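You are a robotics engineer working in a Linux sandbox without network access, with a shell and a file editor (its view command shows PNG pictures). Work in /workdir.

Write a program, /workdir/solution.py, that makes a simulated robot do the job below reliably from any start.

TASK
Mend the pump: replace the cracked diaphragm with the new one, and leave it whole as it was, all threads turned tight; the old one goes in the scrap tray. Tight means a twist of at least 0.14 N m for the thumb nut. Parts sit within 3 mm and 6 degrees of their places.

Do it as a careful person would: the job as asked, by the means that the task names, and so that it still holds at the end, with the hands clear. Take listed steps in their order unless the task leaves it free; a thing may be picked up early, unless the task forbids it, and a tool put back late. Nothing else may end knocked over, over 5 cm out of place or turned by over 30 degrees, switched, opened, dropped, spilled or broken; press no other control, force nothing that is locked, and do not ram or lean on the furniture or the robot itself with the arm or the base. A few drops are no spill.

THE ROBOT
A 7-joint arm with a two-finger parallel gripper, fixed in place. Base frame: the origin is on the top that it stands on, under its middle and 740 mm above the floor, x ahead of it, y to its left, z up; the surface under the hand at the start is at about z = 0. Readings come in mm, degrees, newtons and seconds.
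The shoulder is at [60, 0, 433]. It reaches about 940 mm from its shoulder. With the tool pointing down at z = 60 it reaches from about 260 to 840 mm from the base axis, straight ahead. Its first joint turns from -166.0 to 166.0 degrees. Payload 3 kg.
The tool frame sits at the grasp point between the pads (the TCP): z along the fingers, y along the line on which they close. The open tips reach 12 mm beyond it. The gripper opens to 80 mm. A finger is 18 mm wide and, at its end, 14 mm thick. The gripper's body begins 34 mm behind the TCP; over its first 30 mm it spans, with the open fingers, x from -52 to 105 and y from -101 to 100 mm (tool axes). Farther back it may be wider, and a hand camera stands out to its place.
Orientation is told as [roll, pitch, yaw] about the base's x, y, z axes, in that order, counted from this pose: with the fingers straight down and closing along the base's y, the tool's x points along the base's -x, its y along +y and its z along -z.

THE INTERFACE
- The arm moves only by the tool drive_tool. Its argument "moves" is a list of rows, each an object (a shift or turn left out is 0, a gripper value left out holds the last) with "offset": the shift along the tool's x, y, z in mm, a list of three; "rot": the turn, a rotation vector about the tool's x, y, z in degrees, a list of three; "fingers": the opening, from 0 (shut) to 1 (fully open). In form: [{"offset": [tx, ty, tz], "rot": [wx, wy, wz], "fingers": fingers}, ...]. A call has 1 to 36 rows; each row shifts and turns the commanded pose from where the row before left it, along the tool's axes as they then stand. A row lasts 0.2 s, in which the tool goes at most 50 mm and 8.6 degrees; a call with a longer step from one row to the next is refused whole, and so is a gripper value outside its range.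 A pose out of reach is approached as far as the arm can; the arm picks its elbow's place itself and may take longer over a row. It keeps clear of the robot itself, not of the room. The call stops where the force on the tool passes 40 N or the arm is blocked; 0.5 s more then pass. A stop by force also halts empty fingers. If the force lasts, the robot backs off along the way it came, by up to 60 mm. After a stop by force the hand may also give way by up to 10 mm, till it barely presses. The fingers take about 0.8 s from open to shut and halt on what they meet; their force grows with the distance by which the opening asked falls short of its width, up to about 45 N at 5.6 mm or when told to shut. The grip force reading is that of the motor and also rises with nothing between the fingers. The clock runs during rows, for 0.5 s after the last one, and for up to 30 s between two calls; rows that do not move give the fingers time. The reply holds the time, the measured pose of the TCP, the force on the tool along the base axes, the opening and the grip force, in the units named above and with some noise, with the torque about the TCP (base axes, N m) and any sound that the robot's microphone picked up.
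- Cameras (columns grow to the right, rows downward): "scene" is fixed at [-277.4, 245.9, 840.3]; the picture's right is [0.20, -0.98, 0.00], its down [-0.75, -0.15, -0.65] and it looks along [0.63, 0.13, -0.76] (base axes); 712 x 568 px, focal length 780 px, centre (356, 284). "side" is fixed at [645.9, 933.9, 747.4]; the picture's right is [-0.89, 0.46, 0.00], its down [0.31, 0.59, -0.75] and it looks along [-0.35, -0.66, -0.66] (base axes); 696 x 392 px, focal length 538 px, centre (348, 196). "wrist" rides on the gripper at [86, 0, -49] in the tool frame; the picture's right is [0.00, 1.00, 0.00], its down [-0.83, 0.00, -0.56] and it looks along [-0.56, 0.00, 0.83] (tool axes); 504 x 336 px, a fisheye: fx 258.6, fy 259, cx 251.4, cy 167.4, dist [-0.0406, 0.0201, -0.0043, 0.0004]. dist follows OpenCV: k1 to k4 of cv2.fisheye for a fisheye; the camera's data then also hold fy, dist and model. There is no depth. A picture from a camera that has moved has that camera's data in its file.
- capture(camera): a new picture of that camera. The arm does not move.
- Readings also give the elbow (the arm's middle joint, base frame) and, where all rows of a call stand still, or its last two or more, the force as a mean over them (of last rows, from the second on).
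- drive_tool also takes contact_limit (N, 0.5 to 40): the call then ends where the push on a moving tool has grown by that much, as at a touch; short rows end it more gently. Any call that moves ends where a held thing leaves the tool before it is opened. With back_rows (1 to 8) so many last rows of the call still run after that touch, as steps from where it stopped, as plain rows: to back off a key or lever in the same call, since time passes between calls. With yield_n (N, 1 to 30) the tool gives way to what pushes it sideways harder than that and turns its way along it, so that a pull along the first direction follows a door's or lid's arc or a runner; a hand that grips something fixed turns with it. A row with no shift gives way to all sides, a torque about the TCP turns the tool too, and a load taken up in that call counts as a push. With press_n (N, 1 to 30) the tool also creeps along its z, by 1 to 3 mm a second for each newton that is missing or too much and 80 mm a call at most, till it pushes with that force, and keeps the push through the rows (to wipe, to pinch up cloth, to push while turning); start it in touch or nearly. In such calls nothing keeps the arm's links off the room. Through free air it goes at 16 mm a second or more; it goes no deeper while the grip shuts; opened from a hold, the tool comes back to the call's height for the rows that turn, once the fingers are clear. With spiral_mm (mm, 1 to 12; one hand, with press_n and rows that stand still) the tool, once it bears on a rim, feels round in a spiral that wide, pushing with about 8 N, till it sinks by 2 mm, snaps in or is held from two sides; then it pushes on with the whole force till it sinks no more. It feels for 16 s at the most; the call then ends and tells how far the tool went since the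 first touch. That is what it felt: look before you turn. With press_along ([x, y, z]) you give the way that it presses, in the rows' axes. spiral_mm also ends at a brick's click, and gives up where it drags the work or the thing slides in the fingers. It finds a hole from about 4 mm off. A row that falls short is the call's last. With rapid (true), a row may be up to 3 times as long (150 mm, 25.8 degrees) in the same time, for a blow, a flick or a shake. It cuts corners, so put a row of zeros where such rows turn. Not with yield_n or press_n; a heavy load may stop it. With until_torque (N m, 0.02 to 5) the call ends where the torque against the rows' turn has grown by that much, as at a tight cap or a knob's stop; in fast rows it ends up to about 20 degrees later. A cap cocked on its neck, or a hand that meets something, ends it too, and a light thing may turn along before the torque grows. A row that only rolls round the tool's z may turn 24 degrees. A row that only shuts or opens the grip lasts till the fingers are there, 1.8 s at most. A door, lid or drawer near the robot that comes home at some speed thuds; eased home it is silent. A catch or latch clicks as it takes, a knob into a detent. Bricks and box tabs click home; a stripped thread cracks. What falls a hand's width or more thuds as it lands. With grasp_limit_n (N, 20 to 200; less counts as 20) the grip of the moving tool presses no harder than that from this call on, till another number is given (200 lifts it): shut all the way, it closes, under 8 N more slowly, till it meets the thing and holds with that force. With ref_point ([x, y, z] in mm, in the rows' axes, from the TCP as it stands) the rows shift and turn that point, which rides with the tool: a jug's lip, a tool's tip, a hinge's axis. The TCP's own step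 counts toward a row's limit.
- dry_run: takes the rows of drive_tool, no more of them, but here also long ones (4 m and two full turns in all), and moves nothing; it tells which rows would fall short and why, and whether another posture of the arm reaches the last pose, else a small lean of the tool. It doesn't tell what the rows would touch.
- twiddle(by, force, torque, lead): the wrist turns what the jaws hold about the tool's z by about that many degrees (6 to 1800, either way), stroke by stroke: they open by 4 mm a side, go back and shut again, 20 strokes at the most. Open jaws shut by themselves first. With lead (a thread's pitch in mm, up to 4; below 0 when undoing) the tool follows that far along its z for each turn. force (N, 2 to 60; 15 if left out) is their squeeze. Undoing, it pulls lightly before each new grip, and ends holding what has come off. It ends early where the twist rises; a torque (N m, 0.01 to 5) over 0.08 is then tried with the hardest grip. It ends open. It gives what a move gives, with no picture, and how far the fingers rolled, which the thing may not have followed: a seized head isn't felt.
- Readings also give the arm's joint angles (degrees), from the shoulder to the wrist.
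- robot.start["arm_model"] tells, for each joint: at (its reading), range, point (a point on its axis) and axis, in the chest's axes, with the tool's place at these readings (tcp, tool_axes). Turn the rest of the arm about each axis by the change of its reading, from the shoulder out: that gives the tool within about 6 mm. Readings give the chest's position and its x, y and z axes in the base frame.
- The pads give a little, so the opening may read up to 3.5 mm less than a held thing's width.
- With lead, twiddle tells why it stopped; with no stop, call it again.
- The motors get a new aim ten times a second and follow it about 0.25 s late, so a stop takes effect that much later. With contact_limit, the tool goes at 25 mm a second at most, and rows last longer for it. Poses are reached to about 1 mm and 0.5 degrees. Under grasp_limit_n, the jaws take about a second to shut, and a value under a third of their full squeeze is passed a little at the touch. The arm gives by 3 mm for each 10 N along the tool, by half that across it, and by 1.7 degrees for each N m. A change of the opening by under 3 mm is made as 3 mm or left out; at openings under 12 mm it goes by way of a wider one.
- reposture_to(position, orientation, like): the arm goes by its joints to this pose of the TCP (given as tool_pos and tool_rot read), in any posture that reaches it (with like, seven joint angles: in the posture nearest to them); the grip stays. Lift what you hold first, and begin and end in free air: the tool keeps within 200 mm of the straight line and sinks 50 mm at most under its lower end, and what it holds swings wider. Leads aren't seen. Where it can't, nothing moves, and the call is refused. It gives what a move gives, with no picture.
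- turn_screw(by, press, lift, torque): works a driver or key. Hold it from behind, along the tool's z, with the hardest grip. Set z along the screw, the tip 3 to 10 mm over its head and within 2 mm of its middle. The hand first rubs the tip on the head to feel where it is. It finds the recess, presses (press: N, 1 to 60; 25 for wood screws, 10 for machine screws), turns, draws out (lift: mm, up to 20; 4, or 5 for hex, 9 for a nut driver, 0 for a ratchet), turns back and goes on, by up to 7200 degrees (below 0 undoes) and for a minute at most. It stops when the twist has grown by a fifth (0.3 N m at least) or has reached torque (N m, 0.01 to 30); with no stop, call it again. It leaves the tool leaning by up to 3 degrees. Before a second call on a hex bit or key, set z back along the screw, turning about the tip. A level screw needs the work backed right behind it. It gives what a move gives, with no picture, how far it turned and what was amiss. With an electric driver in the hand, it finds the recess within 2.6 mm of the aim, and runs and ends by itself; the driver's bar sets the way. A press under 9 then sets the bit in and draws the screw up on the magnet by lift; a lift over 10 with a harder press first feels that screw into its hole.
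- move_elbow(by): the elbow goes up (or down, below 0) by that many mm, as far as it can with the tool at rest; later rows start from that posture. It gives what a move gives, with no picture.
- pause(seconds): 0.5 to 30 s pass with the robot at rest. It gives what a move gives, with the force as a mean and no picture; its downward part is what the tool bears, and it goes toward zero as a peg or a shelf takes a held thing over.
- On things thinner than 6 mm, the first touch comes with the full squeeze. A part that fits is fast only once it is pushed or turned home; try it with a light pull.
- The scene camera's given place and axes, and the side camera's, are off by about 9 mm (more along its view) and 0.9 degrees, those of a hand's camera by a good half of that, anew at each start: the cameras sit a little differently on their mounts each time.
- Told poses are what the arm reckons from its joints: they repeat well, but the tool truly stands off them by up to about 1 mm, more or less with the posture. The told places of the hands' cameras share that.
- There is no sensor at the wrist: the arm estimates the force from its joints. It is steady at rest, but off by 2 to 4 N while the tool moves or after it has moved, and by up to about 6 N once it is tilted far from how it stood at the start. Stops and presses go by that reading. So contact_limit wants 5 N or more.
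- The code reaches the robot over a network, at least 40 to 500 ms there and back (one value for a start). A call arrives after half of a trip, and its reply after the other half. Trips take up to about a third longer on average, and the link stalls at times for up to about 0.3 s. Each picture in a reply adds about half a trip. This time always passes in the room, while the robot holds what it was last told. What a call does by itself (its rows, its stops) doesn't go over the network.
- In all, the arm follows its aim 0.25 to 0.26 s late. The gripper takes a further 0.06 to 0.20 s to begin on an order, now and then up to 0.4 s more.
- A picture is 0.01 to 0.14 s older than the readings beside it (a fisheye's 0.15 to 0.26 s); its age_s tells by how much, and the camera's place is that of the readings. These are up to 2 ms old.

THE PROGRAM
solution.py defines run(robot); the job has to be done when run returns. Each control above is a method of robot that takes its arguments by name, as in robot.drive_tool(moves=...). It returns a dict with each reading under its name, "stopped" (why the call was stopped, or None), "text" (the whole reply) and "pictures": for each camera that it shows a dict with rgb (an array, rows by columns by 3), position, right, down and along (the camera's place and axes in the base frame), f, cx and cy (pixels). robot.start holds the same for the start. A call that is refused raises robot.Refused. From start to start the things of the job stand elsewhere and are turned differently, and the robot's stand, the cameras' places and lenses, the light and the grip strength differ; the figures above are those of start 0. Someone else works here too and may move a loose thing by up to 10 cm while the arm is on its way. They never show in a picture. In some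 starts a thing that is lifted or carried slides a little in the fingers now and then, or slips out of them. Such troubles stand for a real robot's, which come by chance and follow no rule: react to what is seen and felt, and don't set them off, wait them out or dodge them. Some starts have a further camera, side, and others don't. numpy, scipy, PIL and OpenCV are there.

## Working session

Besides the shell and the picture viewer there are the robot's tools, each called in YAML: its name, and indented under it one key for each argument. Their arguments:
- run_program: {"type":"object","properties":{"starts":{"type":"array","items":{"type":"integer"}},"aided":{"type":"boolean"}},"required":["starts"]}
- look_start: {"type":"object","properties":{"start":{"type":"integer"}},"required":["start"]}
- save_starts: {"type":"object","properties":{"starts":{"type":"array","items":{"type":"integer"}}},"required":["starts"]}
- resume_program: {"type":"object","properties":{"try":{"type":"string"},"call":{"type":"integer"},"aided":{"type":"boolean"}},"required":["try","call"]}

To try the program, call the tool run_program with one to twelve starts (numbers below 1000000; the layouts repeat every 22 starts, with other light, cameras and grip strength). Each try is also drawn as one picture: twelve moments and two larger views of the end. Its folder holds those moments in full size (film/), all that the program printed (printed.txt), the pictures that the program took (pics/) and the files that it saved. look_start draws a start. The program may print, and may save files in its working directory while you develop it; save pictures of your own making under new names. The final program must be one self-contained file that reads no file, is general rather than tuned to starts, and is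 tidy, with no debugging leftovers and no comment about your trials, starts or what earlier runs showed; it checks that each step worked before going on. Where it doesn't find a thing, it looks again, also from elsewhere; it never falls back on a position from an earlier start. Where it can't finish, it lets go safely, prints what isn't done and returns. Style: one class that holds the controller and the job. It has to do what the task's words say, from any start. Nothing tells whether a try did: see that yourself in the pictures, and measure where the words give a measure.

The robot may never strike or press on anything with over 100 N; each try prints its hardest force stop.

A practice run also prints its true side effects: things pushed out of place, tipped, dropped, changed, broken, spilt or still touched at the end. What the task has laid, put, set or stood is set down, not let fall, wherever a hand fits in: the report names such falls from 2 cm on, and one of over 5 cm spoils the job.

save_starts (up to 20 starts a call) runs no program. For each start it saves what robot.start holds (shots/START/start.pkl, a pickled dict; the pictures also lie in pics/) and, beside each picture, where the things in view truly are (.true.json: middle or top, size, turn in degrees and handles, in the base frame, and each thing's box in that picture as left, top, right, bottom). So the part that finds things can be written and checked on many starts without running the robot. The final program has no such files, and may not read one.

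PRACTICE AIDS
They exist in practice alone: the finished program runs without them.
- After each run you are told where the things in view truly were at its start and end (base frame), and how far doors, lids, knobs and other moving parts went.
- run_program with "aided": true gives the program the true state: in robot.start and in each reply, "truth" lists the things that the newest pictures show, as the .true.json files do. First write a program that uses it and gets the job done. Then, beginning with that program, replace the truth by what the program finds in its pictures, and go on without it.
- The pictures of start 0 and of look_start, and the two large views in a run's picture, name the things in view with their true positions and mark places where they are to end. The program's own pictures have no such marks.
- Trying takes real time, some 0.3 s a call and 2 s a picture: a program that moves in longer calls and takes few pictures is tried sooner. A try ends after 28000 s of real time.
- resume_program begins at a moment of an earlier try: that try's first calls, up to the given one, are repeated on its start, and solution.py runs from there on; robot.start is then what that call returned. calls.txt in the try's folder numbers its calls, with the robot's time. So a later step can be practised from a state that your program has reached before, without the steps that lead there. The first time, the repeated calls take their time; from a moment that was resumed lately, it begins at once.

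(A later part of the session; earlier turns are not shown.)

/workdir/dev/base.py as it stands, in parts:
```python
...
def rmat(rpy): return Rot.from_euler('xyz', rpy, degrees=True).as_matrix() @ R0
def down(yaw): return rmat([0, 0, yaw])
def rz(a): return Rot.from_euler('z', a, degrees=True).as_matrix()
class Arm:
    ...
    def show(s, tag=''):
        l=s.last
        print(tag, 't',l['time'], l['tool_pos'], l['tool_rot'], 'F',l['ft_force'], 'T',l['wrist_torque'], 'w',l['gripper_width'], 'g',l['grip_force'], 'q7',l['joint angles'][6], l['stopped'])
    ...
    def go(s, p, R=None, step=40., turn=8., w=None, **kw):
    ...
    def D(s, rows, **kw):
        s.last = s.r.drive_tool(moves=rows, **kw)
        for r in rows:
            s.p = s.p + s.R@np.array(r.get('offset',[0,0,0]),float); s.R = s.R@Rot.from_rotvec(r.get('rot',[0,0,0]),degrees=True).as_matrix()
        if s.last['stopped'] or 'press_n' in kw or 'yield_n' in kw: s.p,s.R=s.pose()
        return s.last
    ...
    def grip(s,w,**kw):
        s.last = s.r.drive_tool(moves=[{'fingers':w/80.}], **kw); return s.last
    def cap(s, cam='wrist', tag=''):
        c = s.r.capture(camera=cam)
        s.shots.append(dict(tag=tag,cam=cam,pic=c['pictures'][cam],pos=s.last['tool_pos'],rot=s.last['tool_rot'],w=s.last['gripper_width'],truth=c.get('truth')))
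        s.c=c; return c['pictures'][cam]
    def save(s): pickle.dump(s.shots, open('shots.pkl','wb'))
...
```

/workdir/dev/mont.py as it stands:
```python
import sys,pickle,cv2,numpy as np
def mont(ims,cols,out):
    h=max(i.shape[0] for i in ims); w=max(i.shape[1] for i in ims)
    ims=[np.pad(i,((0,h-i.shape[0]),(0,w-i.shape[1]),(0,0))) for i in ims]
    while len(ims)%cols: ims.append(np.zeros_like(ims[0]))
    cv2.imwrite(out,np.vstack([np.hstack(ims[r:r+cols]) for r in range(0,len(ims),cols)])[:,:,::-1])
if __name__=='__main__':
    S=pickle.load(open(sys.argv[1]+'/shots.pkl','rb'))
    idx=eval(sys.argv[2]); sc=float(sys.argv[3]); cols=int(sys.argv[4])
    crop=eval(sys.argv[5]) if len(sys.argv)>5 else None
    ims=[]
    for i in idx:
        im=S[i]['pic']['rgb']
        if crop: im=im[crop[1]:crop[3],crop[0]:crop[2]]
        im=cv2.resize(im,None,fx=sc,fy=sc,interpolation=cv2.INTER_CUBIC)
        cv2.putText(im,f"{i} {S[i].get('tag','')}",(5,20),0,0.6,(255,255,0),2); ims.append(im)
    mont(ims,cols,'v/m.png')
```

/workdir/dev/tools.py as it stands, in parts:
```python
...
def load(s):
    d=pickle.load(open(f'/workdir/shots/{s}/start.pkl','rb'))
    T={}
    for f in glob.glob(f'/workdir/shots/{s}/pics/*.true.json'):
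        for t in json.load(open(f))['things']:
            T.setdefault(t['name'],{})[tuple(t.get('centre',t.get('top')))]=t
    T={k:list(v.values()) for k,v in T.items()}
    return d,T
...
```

run_program:
  starts: [8,30]

```text
start 8: the program ran to its end; ended at 25 s after 28 calls; force stops 0; side effects: none; picture: runs/007_start8/film.png
truly, at the start (base frame, mm): new diaphragm middle [394.0, 364.0, 6.0], turned 79.0 degrees; valve plate middle [336.0, 442.0, 100.0], turned -135.0 degrees; seal ring middle [329.0, 449.0, 107.0], turned -135.0 degrees; pump head middle [336.0, 442.0, 121.0], turned -135.0 degrees; thumb nut middle [357.0, 421.0, 131.0], turned -135.0 degrees; thumb nut middle [339.0, 488.0, 131.0], turned -135.0 degrees; thumb nut middle [290.0, 439.0, 131.0], turned -135.0 degrees; cracked diaphragm middle [336.0, 442.0, 86.0], turned -135.0 degrees; scrap top [152.0, 201.0, 4.0], turned -132.0 degrees
truly, at the end (base frame, mm): new diaphragm middle [394.0, 364.0, 6.0], turned 79.0 degrees; valve plate middle [336.0, 442.0, 100.0], turned -135.0 degrees; seal ring middle [329.0, 449.0, 107.0], turned -135.0 degrees; pump head middle [336.0, 442.0, 121.0], turned -135.0 degrees; thumb nut middle [357.0, 421.0, 131.0], turned -135.0 degrees; thumb nut middle [339.0, 488.0, 131.0], turned -135.0 degrees; thumb nut middle [290.0, 439.0, 131.0], turned -135.0 degrees; cracked diaphragm middle [336.0, 442.0, 86.0], turned -135.0 degrees; scrap top [152.0, 201.0, 4.0], turned -132.0 degrees
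t: row 1, 2 (row 1: the arm would meet the robot's body; short by 31.0 mm and 22.0 degrees; no clear posture reaches the last pose from here; it does with the tool turned by [11.0, 11.0, 0.0] degrees about the base axes)
[195, 205, 17] 180 would fall short: row 1, 2 (row 1: the arm would meet the robot's body; short by 31.0 mm and 17.0 degrees; no clear posture reaches the last pose from here; it does with the tool turned by [-11.0, 11.0, 0.0] degrees about the base axes)
[152, 245, 17] -135 would fall short: row 1, 2 (row 1: the arm would meet the robot's body; short by 14.0 mm and 11.0 degrees; no clear posture reaches the last pose from here; it does with the tool turned by [-30.0, 0.0, 0.0] degrees about the base axes)
[152, 245, 17] 180 would fall short: row 1, 2 (row 1: the arm would meet the robot's body; short by 14.0 mm and 8.0 degrees; no clear posture reaches the last pose from here; it does with the tool turned by [-21.0, 21.0, 0.0] degrees about the base axes)
[100, 150, 105] -135 would fall short: row 1, 2 (row 1: the arm would meet the robot's body; short by 119.0 mm and 63.0 degrees; no clear posture reaches the last pose from here)
[100, 150, 105] 180 would fall short: row 1, 2 (row 1: the arm would meet the robot's body; short by 119.0 mm and 46.0 degrees; no clear posture reaches the last pose from here)
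[215, 260, 17] -135 every row is in reach
[215, 260, 17] 180 every row is in reach
 t 6.8 [400.1, 600.0, 330.7] [-0.3, 0.1, 19.9] F [1.3, -1.0, -0.5] T [0.12, 0.04, 0.09] w 79.9 g 0.1 q7 40.6 None
 t 9.0 [400.1, 599.6, 330.7] [-0.2, 0.0, 65.1] F [0.1, -1.0, -0.2] T [0.14, 0.16, 0.14] w 79.9 g 0.2 q7 -1.9 None
 t 11.2 [400.1, 599.6, 330.7] [-0.3, 0.1, 110.0] F [-0.2, -0.5, 0.8] T [0.03, 0.05, 0.04] w 79.9 g 0.1 q7 -44.1 None
 t 13.4 [399.8, 599.8, 330.7] [-0.2, 0.3, 155.5] F [0.1, -0.4, 0.5] T [-0.07, 0.16, 0.14] w 79.9 g 0.1 q7 -87.5 None
 t 15.7 [399.7, 600.1, 331.3] [0.1, 0.3, -159.6] F [-2.1, 0.3, -1.0] T [-0.05, -0.17, 0.08] w 79.9 g 0.0 q7 -129.5 None
24 3.00 t 18.7 [399.8, 599.7, 331.2] [0.2, 0.0, -40.6] F [1.0, -1.0, 1.2] T [0.08, 0.2, 0.04] w 79.9 g 0.0 q7 97.9 None
-24 2.80 t 21.5 [399.9, 600.1, 330.8] [0.1, 0.2, -159.8] F [-0.4, -1.0, 0.3] T [0.11, 0.09, 0.21] w 79.9 g 0.0 q7 -129.1 None
25.8 2.70 t 24.2 [399.3, 599.9, 331.1] [0.2, 0.0, -58.4] F [-1.1, -0.3, 0.8] T [0.07, -0.04, 0.11] w 79.9 g 0.0 q7 114.6 None
row 1 steps farther than a row can; nothing moved
row 1 steps farther than a row can; nothing moved
1798246691.384966

start 30: the program ran to its end; ended at 30 s after 28 calls; force stops 0; side effects: none; picture: runs/007_start30/film.png
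truly, at the start (base frame, mm): new diaphragm middle [394.0, 364.0, 6.0], turned 79.0 degrees; valve plate middle [336.0, 442.0, 100.0], turned -135.0 degrees; seal ring middle [329.0, 449.0, 107.0], turned -135.0 degrees; pump head middle [336.0, 442.0, 121.0], turned -135.0 degrees; thumb nut middle [357.0, 421.0, 131.0], turned -135.0 degrees; thumb nut middle [339.0, 488.0, 131.0], turned -135.0 degrees; thumb nut middle [290.0, 439.0, 131.0], turned -135.0 degrees; cracked diaphragm middle [336.0, 442.0, 86.0], turned -135.0 degrees; scrap top [152.0, 201.0, 4.0], turned -132.0 degrees; scrap tray middle [152.0, 201.0, 14.0], turned -132.0 degrees
truly, at the end (base frame, mm): new diaphragm middle [394.0, 364.0, 6.0], turned 79.0 degrees; valve plate middle [336.0, 442.0, 100.0], turned -135.0 degrees; seal ring middle [329.0, 449.0, 107.0], turned -135.0 degrees; pump head middle [336.0, 442.0, 121.0], turned -135.0 degrees; thumb nut middle [357.0, 421.0, 131.0], turned -135.0 degrees; thumb nut middle [339.0, 488.0, 131.0], turned -135.0 degrees; thumb nut middle [290.0, 439.0, 131.0], turned -135.0 degrees; cracked diaphragm middle [336.0, 442.0, 86.0], turned -135.0 degrees; scrap top [152.0, 201.0, 4.0], turned -132.0 degrees
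row 1, 2 (row 1: the arm would meet the robot's body; short by 30.0 mm and 22.0 degrees; no clear posture reaches the last pose from here; it does with the tool turned by [11.0, 11.0, 0.0] degrees about the base axes)
[195, 205, 17] 180 would fall short: row 1, 2 (row 1: the arm would meet the robot's body; short by 33.0 mm and 18.0 degrees; no clear posture reaches the last pose from here; it does with the tool turned by [-11.0, 11.0, 0.0] degrees about the base axes)
[152, 245, 17] -135 would fall short: row 1, 2 (row 1: the arm would meet the robot's body; short by 12.0 mm and 9.0 degrees; no clear posture reaches the last pose from here; it does with the tool turned by [-30.0, 0.0, 0.0] degrees about the base axes)
[152, 245, 17] 180 would fall short: row 1, 2 (row 1: the arm would meet the robot's body; short by 12.0 mm and 7.0 degrees; no clear posture reaches the last pose from here; it does with the tool turned by [-21.0, 21.0, 0.0] degrees about the base axes)
[100, 150, 105] -135 would fall short: row 1, 2 (row 1: the arm would meet the robot's body; short by 118.0 mm and 62.0 degrees; no clear posture reaches the last pose from here)
[100, 150, 105] 180 would fall short: row 1, 2 (row 1: the arm would meet the robot's body; short by 118.0 mm and 45.0 degrees; no clear posture reaches the last pose from here)
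[215, 260, 17] -135 every row is in reach
[215, 260, 17] 180 every row is in reach
 t 9.1 [400.5, 599.9, 330.2] [-0.2, 0.2, 20.0] F [1.2, -0.5, -0.2] T [0.14, 0.07, -0.06] w 80.1 g 0.0 q7 44.9 None
 t 11.7 [400.1, 599.7, 330.0] [-0.2, 0.1, 65.0] F [0.0, -1.4, 1.3] T [0.24, 0.05, -0.05] w 80.1 g 0.1 q7 2.6 None
 t 14.3 [400.5, 599.8, 330.3] [0.1, 0.0, 110.2] F [-0.7, -0.8, 0.4] T [0.13, -0.01, -0.05] w 80.1 g 0.0 q7 -40.1 None
 t 17.0 [400.4, 599.9, 329.3] [0.0, 0.1, 155.0] F [-0.4, -1.4, 0.3] T [0.37, -0.01, 0.12] w 80.1 g 0.0 q7 -82.5 None
 t 19.8 [400.5, 600.2, 329.5] [-0.2, 0.1, -160.0] F [0.9, -0.3, -0.4] T [0.19, 0.14, 0.1] w 80.1 g 0.1 q7 -124.6 None
24 3.60 t 23.4 [399.9, 600.0, 330.3] [0.0, -0.1, -40.3] F [-0.7, 0.4, 0.3] T [0.01, -0.08, 0.03] w 80.1 g 0.1 q7 101.5 None
-24 2.80 t 26.2 [400.4, 599.8, 329.3] [-0.1, -0.1, -159.5] F [-0.1, 0.0, 0.8] T [0.17, 0.11, 0.05] w 80.1 g 0.0 q7 -124.9 None
25.8 3.00 t 29.2 [400.0, 599.7, 329.5] [0.0, 0.1, -58.4] F [-0.4, 0.6, 1.0] T [0.02, 0.03, 0.12] w 80.1 g 0.1 q7 117.1 None
row 1 steps farther than a row can; nothing moved
row 1 steps farther than a row can; nothing moved
1798246694.2594397
```

```bash
cd /workdir; head -14 runs/007_start8/printed.txt | cut -c1-330
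```

```text
1798246657.6020865
 t 2.4 [250.7, 419.6, 300.8] [0.0, -0.1, 60.2] F [-0.3, -1.3, -1.1] T [0.08, 0.12, 0.06] w 79.9 g 0.0 q7 5.0 None
[152, 201, 17] -135 would fall short: row 1, 2 (row 1: the arm would meet the robot's body; short by 53.0 mm and 36.0 degrees; no clear posture reaches the last pose from here)
[152, 201, 17] 180 would fall short: row 1, 2 (row 1: the arm would meet the robot's body; short by 53.0 mm and 26.0 degrees; no clear posture reaches the last pose from here)
[175, 225, 17] -135 would fall short: row 1, 2 (row 1: the arm would meet the robot's body; short by 22.0 mm and 17.0 degrees; no clear posture reaches the last pose from here; it does with the tool turned by [-21.0, 21.0, 0.0] degrees about the base axes)
[175, 225, 17] 180 would fall short: row 1, 2 (row 1: the arm would meet the robot's body; short by 22.0 mm and 13.0 degrees; no clear posture reaches the last pose from here; it does with the tool turned by [-15.0, 0.0, 0.0] degrees about the base axes)
[195, 205, 17] -135 would fall short: row 1, 2 (row 1: the arm would meet the robot's body; short by 31.0 mm and 22.0 degrees; no clear posture reaches the last pose from here; it does with the tool turned by [11.0, 11.0, 0.0] degrees about the base axes)
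[195, 205, 17] 180 would fall short: row 1, 2 (row 1: the arm would meet the robot's body; short by 31.0 mm and 17.0 degrees; no clear posture reaches the last pose from here; it does with the tool turned by [-11.0, 11.0, 0.0] degrees about the base axes)
[152, 245, 17] -135 would fall short: row 1, 2 (row 1: the arm would meet the robot's body; short by 14.0 mm and 11.0 degrees; no clear posture reaches the last pose from here; it does with the tool turned by [-30.0, 0.0, 0.0] degrees about the base axes)
[152, 245, 17] 180 would fall short: row 1, 2 (row 1: the arm would meet the robot's body; short by 14.0 mm and 8.0 degrees; no clear posture reaches the last pose from here; it does with the tool turned by [-21.0, 21.0, 0.0] degrees about the base axes)
[100, 150, 105] -135 would fall short: row 1, 2 (row 1: the arm would meet the robot's body; short by 119.0 mm and 63.0 degrees; no clear posture reaches the last pose from here)
[100, 150, 105] 180 would fall short: row 1, 2 (row 1: the arm would meet the robot's body; short by 119.0 mm and 46.0 degrees; no clear posture reaches the last pose from here)
[215, 260, 17] -135 every row is in reach
[215, 260, 17] 180 every row is in reach
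```

```bash
cd /workdir/dev
python3 - <<'EOF'
from tools import *
from base import *
S=pickle.load(open('../runs/007_start8/shots.pkl','rb'))+pickle.load(open('../runs/007_start30/shots.pkl','rb'))
ims=[]
for s in S[:5]+S[5:6]:
    p=s['pic']; P=np.array(s['pos']); R=rmat(s['rot'])
    im=np.clip((p['rgb']/255.)**0.7*255,0,255).astype(np.uint8)
    ims.append(im[:330,100:600].copy())
mont(ims,3,'../v/m.png')
EOF
```

```text
(no output)
```

View /workdir/v/m.png

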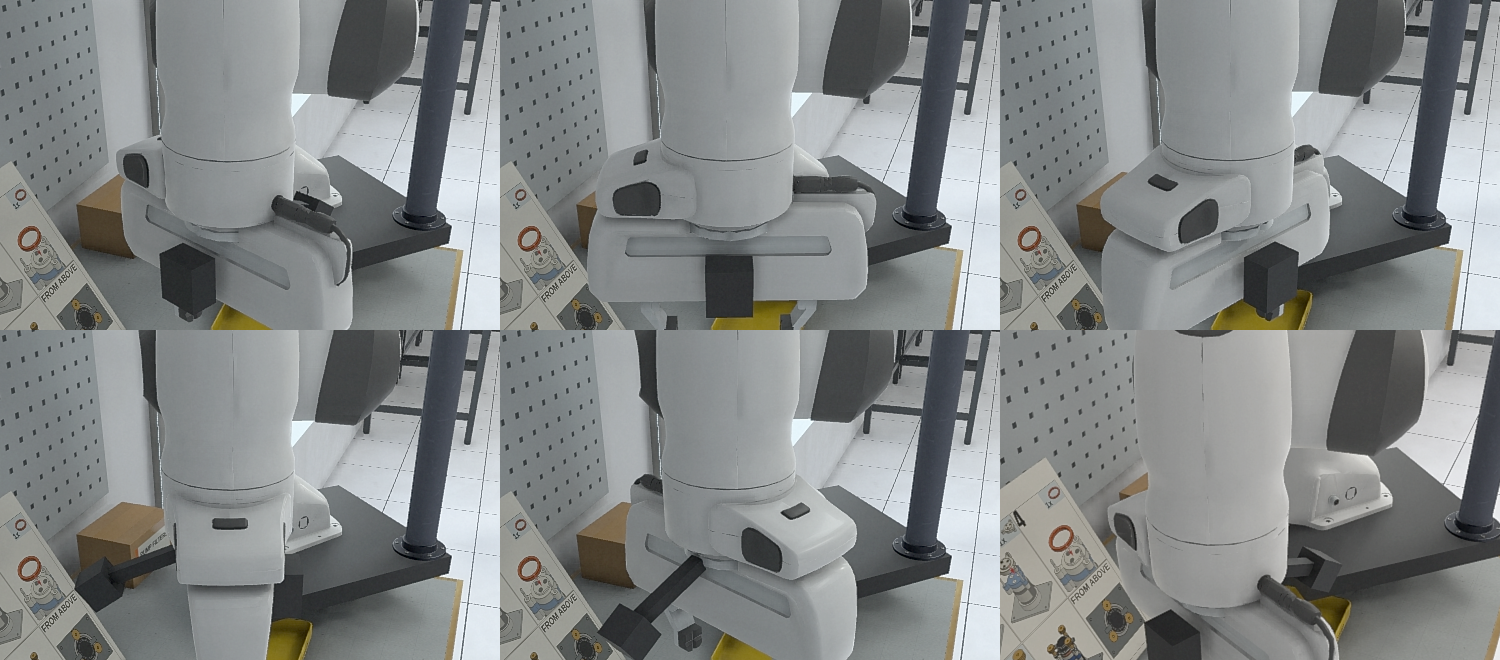

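```bash
cd /workdir; cat > dev/aid.py <<'EOF'
import time
def wrap(a): return (a+180)%360-180
class Aid(Arm):
    def setup(s, c=None, psi=None, nd=None, tray=None):
        T=s.r.start.get('truth') or []
        g=lambda n:[t for t in T if t['name']==n]
        if c is None:
            c=np.mean([t['centre'][:2] for t in g('thumb nut')],0); psi=g('pump head')[0]['yaw']
            nd=g('new diaphragm')[0]; nd=(nd['centre'][:2],nd['yaw'])
        s.c0=np.array([*c,0.]); s.psi=psi
        s.nd=np.array([*nd[0],0.])-rz(nd[1])@[0,9.75,0]; s.ndyaw=nd[1]
        s.studs=[s.W(40*np.cos(a),40*np.sin(a)) for a in np.radians([90,210,330])]
        cand=[s.W(x,y) for x in range(-300,301,10) for y in (-175,-120,-60)]
        cand=[p for p in cand if np.linalg.norm(p-s.c0)>172 and np.linalg.norm(p-s.nd)>110 and 300<np.linalg.norm(p[:2]-[60,0])<700 and (p[0]>290 or p[1]>340) and np.linalg.norm(p-s.W(300,50))>150]
        cand.sort(key=lambda p:np.linalg.norm(p-s.c0))
        s.park=[]; rad=[55,55,30,30,30]
        for r in rad:
            s.park.append(next(p for p in cand if all(np.linalg.norm(p-q)>r+rq for q,rq in zip(s.park,rad))))
    def W(s,x,y,z=0): return s.c0+rz(s.psi)@np.array([x,y,z],float)
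    def az(s,p): return np.degrees(np.arctan2(p[1],p[0]-60))
    def yaw(s):
        y=np.degrees(np.arctan2(-s.R[1,0],-s.R[0,0])); m=s.az(s.p)+45
        return m+wrap(y-m)
    def to(s,p,yaw,w=None,step=45,**kw):
        p=np.array(p,float); y0=s.yaw(); m=s.az(p)+45; yaw=m+wrap(yaw-m)
        n=max(1,int(math.ceil(abs(yaw-y0)/170))); p0=s.p
        for i in range(1,n+1): s.go(p0+(p-p0)*i/n,down(y0+(yaw-y0)*i/n),w=w,step=step,turn=8.4,**kw)
    def tr(s,name): return [(t['centre'],t['yaw'],t['tilt']) for t in s.last['truth'] if t['name']==name]
    def look(s,tag): s.cap('wrist',tag); s.last['truth']=s.c['truth']
    def pick_yaw(s,p,opts):
        m=s.az(p)+30; return min(opts,key=lambda y:abs(wrap(y-m)))
Z=lambda z:np.array([0,0,z],float)
def disassemble(a):
    a.to(a.c0+Z(260),a.az(a.c0)); a.look('over')
    for y in (-90,30,150):
        a.to(a.c0+Z(185),a.az(a.c0)+y); a.look('cal')
    for k,st in enumerate(a.studs):
        y0=a.az(st)+45-156
        a.to(st+Z(175),y0,w=34); a.look('nut'); a.to(st+Z(144.5),y0,step=12)
        for i in range(10):
            rows=[{'fingers':0}]+[{'rot':[0,0,-24],'offset':[0,0,-0.8*24/360]}]*13+[{}]
            back=[{'fingers':33/80}]+[{'rot':[0,0,24]}]*13+[{}]
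            if i<6: a.D(rows+back)
            else:
                a.D(rows+[{'offset':[0,0,-1.5]}]*2+[{},{}]); a.show('pull')
                if a.last['ft_force'][2]>-6: break
                a.D([{'offset':[0,0,1.5]}]*2+back)
        a.to(a.p+Z(35),a.yaw(),step=10); a.look('nutheld'); 
        pk=a.park[2+k]; y=a.az(pk)+45
        a.to(pk+Z(190),y); a.to(pk+Z(35),y); a.look('nutlow'); a.to(pk+Z(20),y,step=2,contact_limit=6); a.show('nutdown')
        a.grip(40); a.to(pk+Z(60),y); a.look('nutparked'); print(a.tr('thumb nut')); a.to(pk+Z(190),y)
    for name,z,zb,opts,pk in (('pump head',124,109,(30,150,210,330),a.park[0]),('valve plate',106,92,(30,90,150,210,270,330),a.park[1]),('cracked diaphragm',94,80,(30,90,150,210,270,330),None)):
        y=a.pick_yaw(a.c0,[a.psi+o for o in opts])
        a.to(a.c0+Z(175),y+60,w=70); a.look(name)
        a.to(a.c0+Z(175),y); a.look(name)
        a.to(a.c0+Z(140),y); a.look(name)
        a.to(a.c0+Z(z),y,step=5,contact_limit=10); a.show('at '+name); a.look(name+' at')
        a.grip(0); a.show('grip'); a.look(name+' gripped')
        a.to(a.c0+Z(z+10),y,step=2,contact_limit=25); a.show('lift'); 
        a.to(a.c0+Z(z+138-zb),y,step=4,contact_limit=25); a.show('lift'); a.look(name+' held');print(a.tr(name),a.tr('seal ring'))
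        a.to(a.c0+Z(190),y); a.look(name+' high')
        zf=0
        if pk is None:
            pk=a.W(285,50); zf=4
        a.to(pk+Z(190),y); a.to(pk+Z(z-zb+8+zf),y); a.look(name+' low'); a.to(pk+Z(z-zb-6),y,step=2,contact_limit=6); a.show('down')
        a.grip(70); a.to(pk+Z(60),y); a.look(name+' parked'); print(a.tr(name),a.tr('seal ring')); a.to(pk+Z(110),y); a.look(name+' parked'); a.to(pk+Z(190),y)
    for dy in (0,60,120):
        a.to(a.c0+Z(175),y+dy); a.look('bare'); a.to(a.c0+Z(145),y+dy); a.look('bare'); a.to(a.c0+Z(175),y+dy)
    a.cap('scene','end')
EOF
cat dev/base.py dev/aid.py > solution.py; cat >> solution.py <<'EOF'
def run(robot):
    a=Aid(robot); a.setup(); print(a.c0,a.psi,a.park); t=time.time()
    try: disassemble(a)
    finally: a.save(); print(time.time()-t)
EOF
```

```text
(no output)
```

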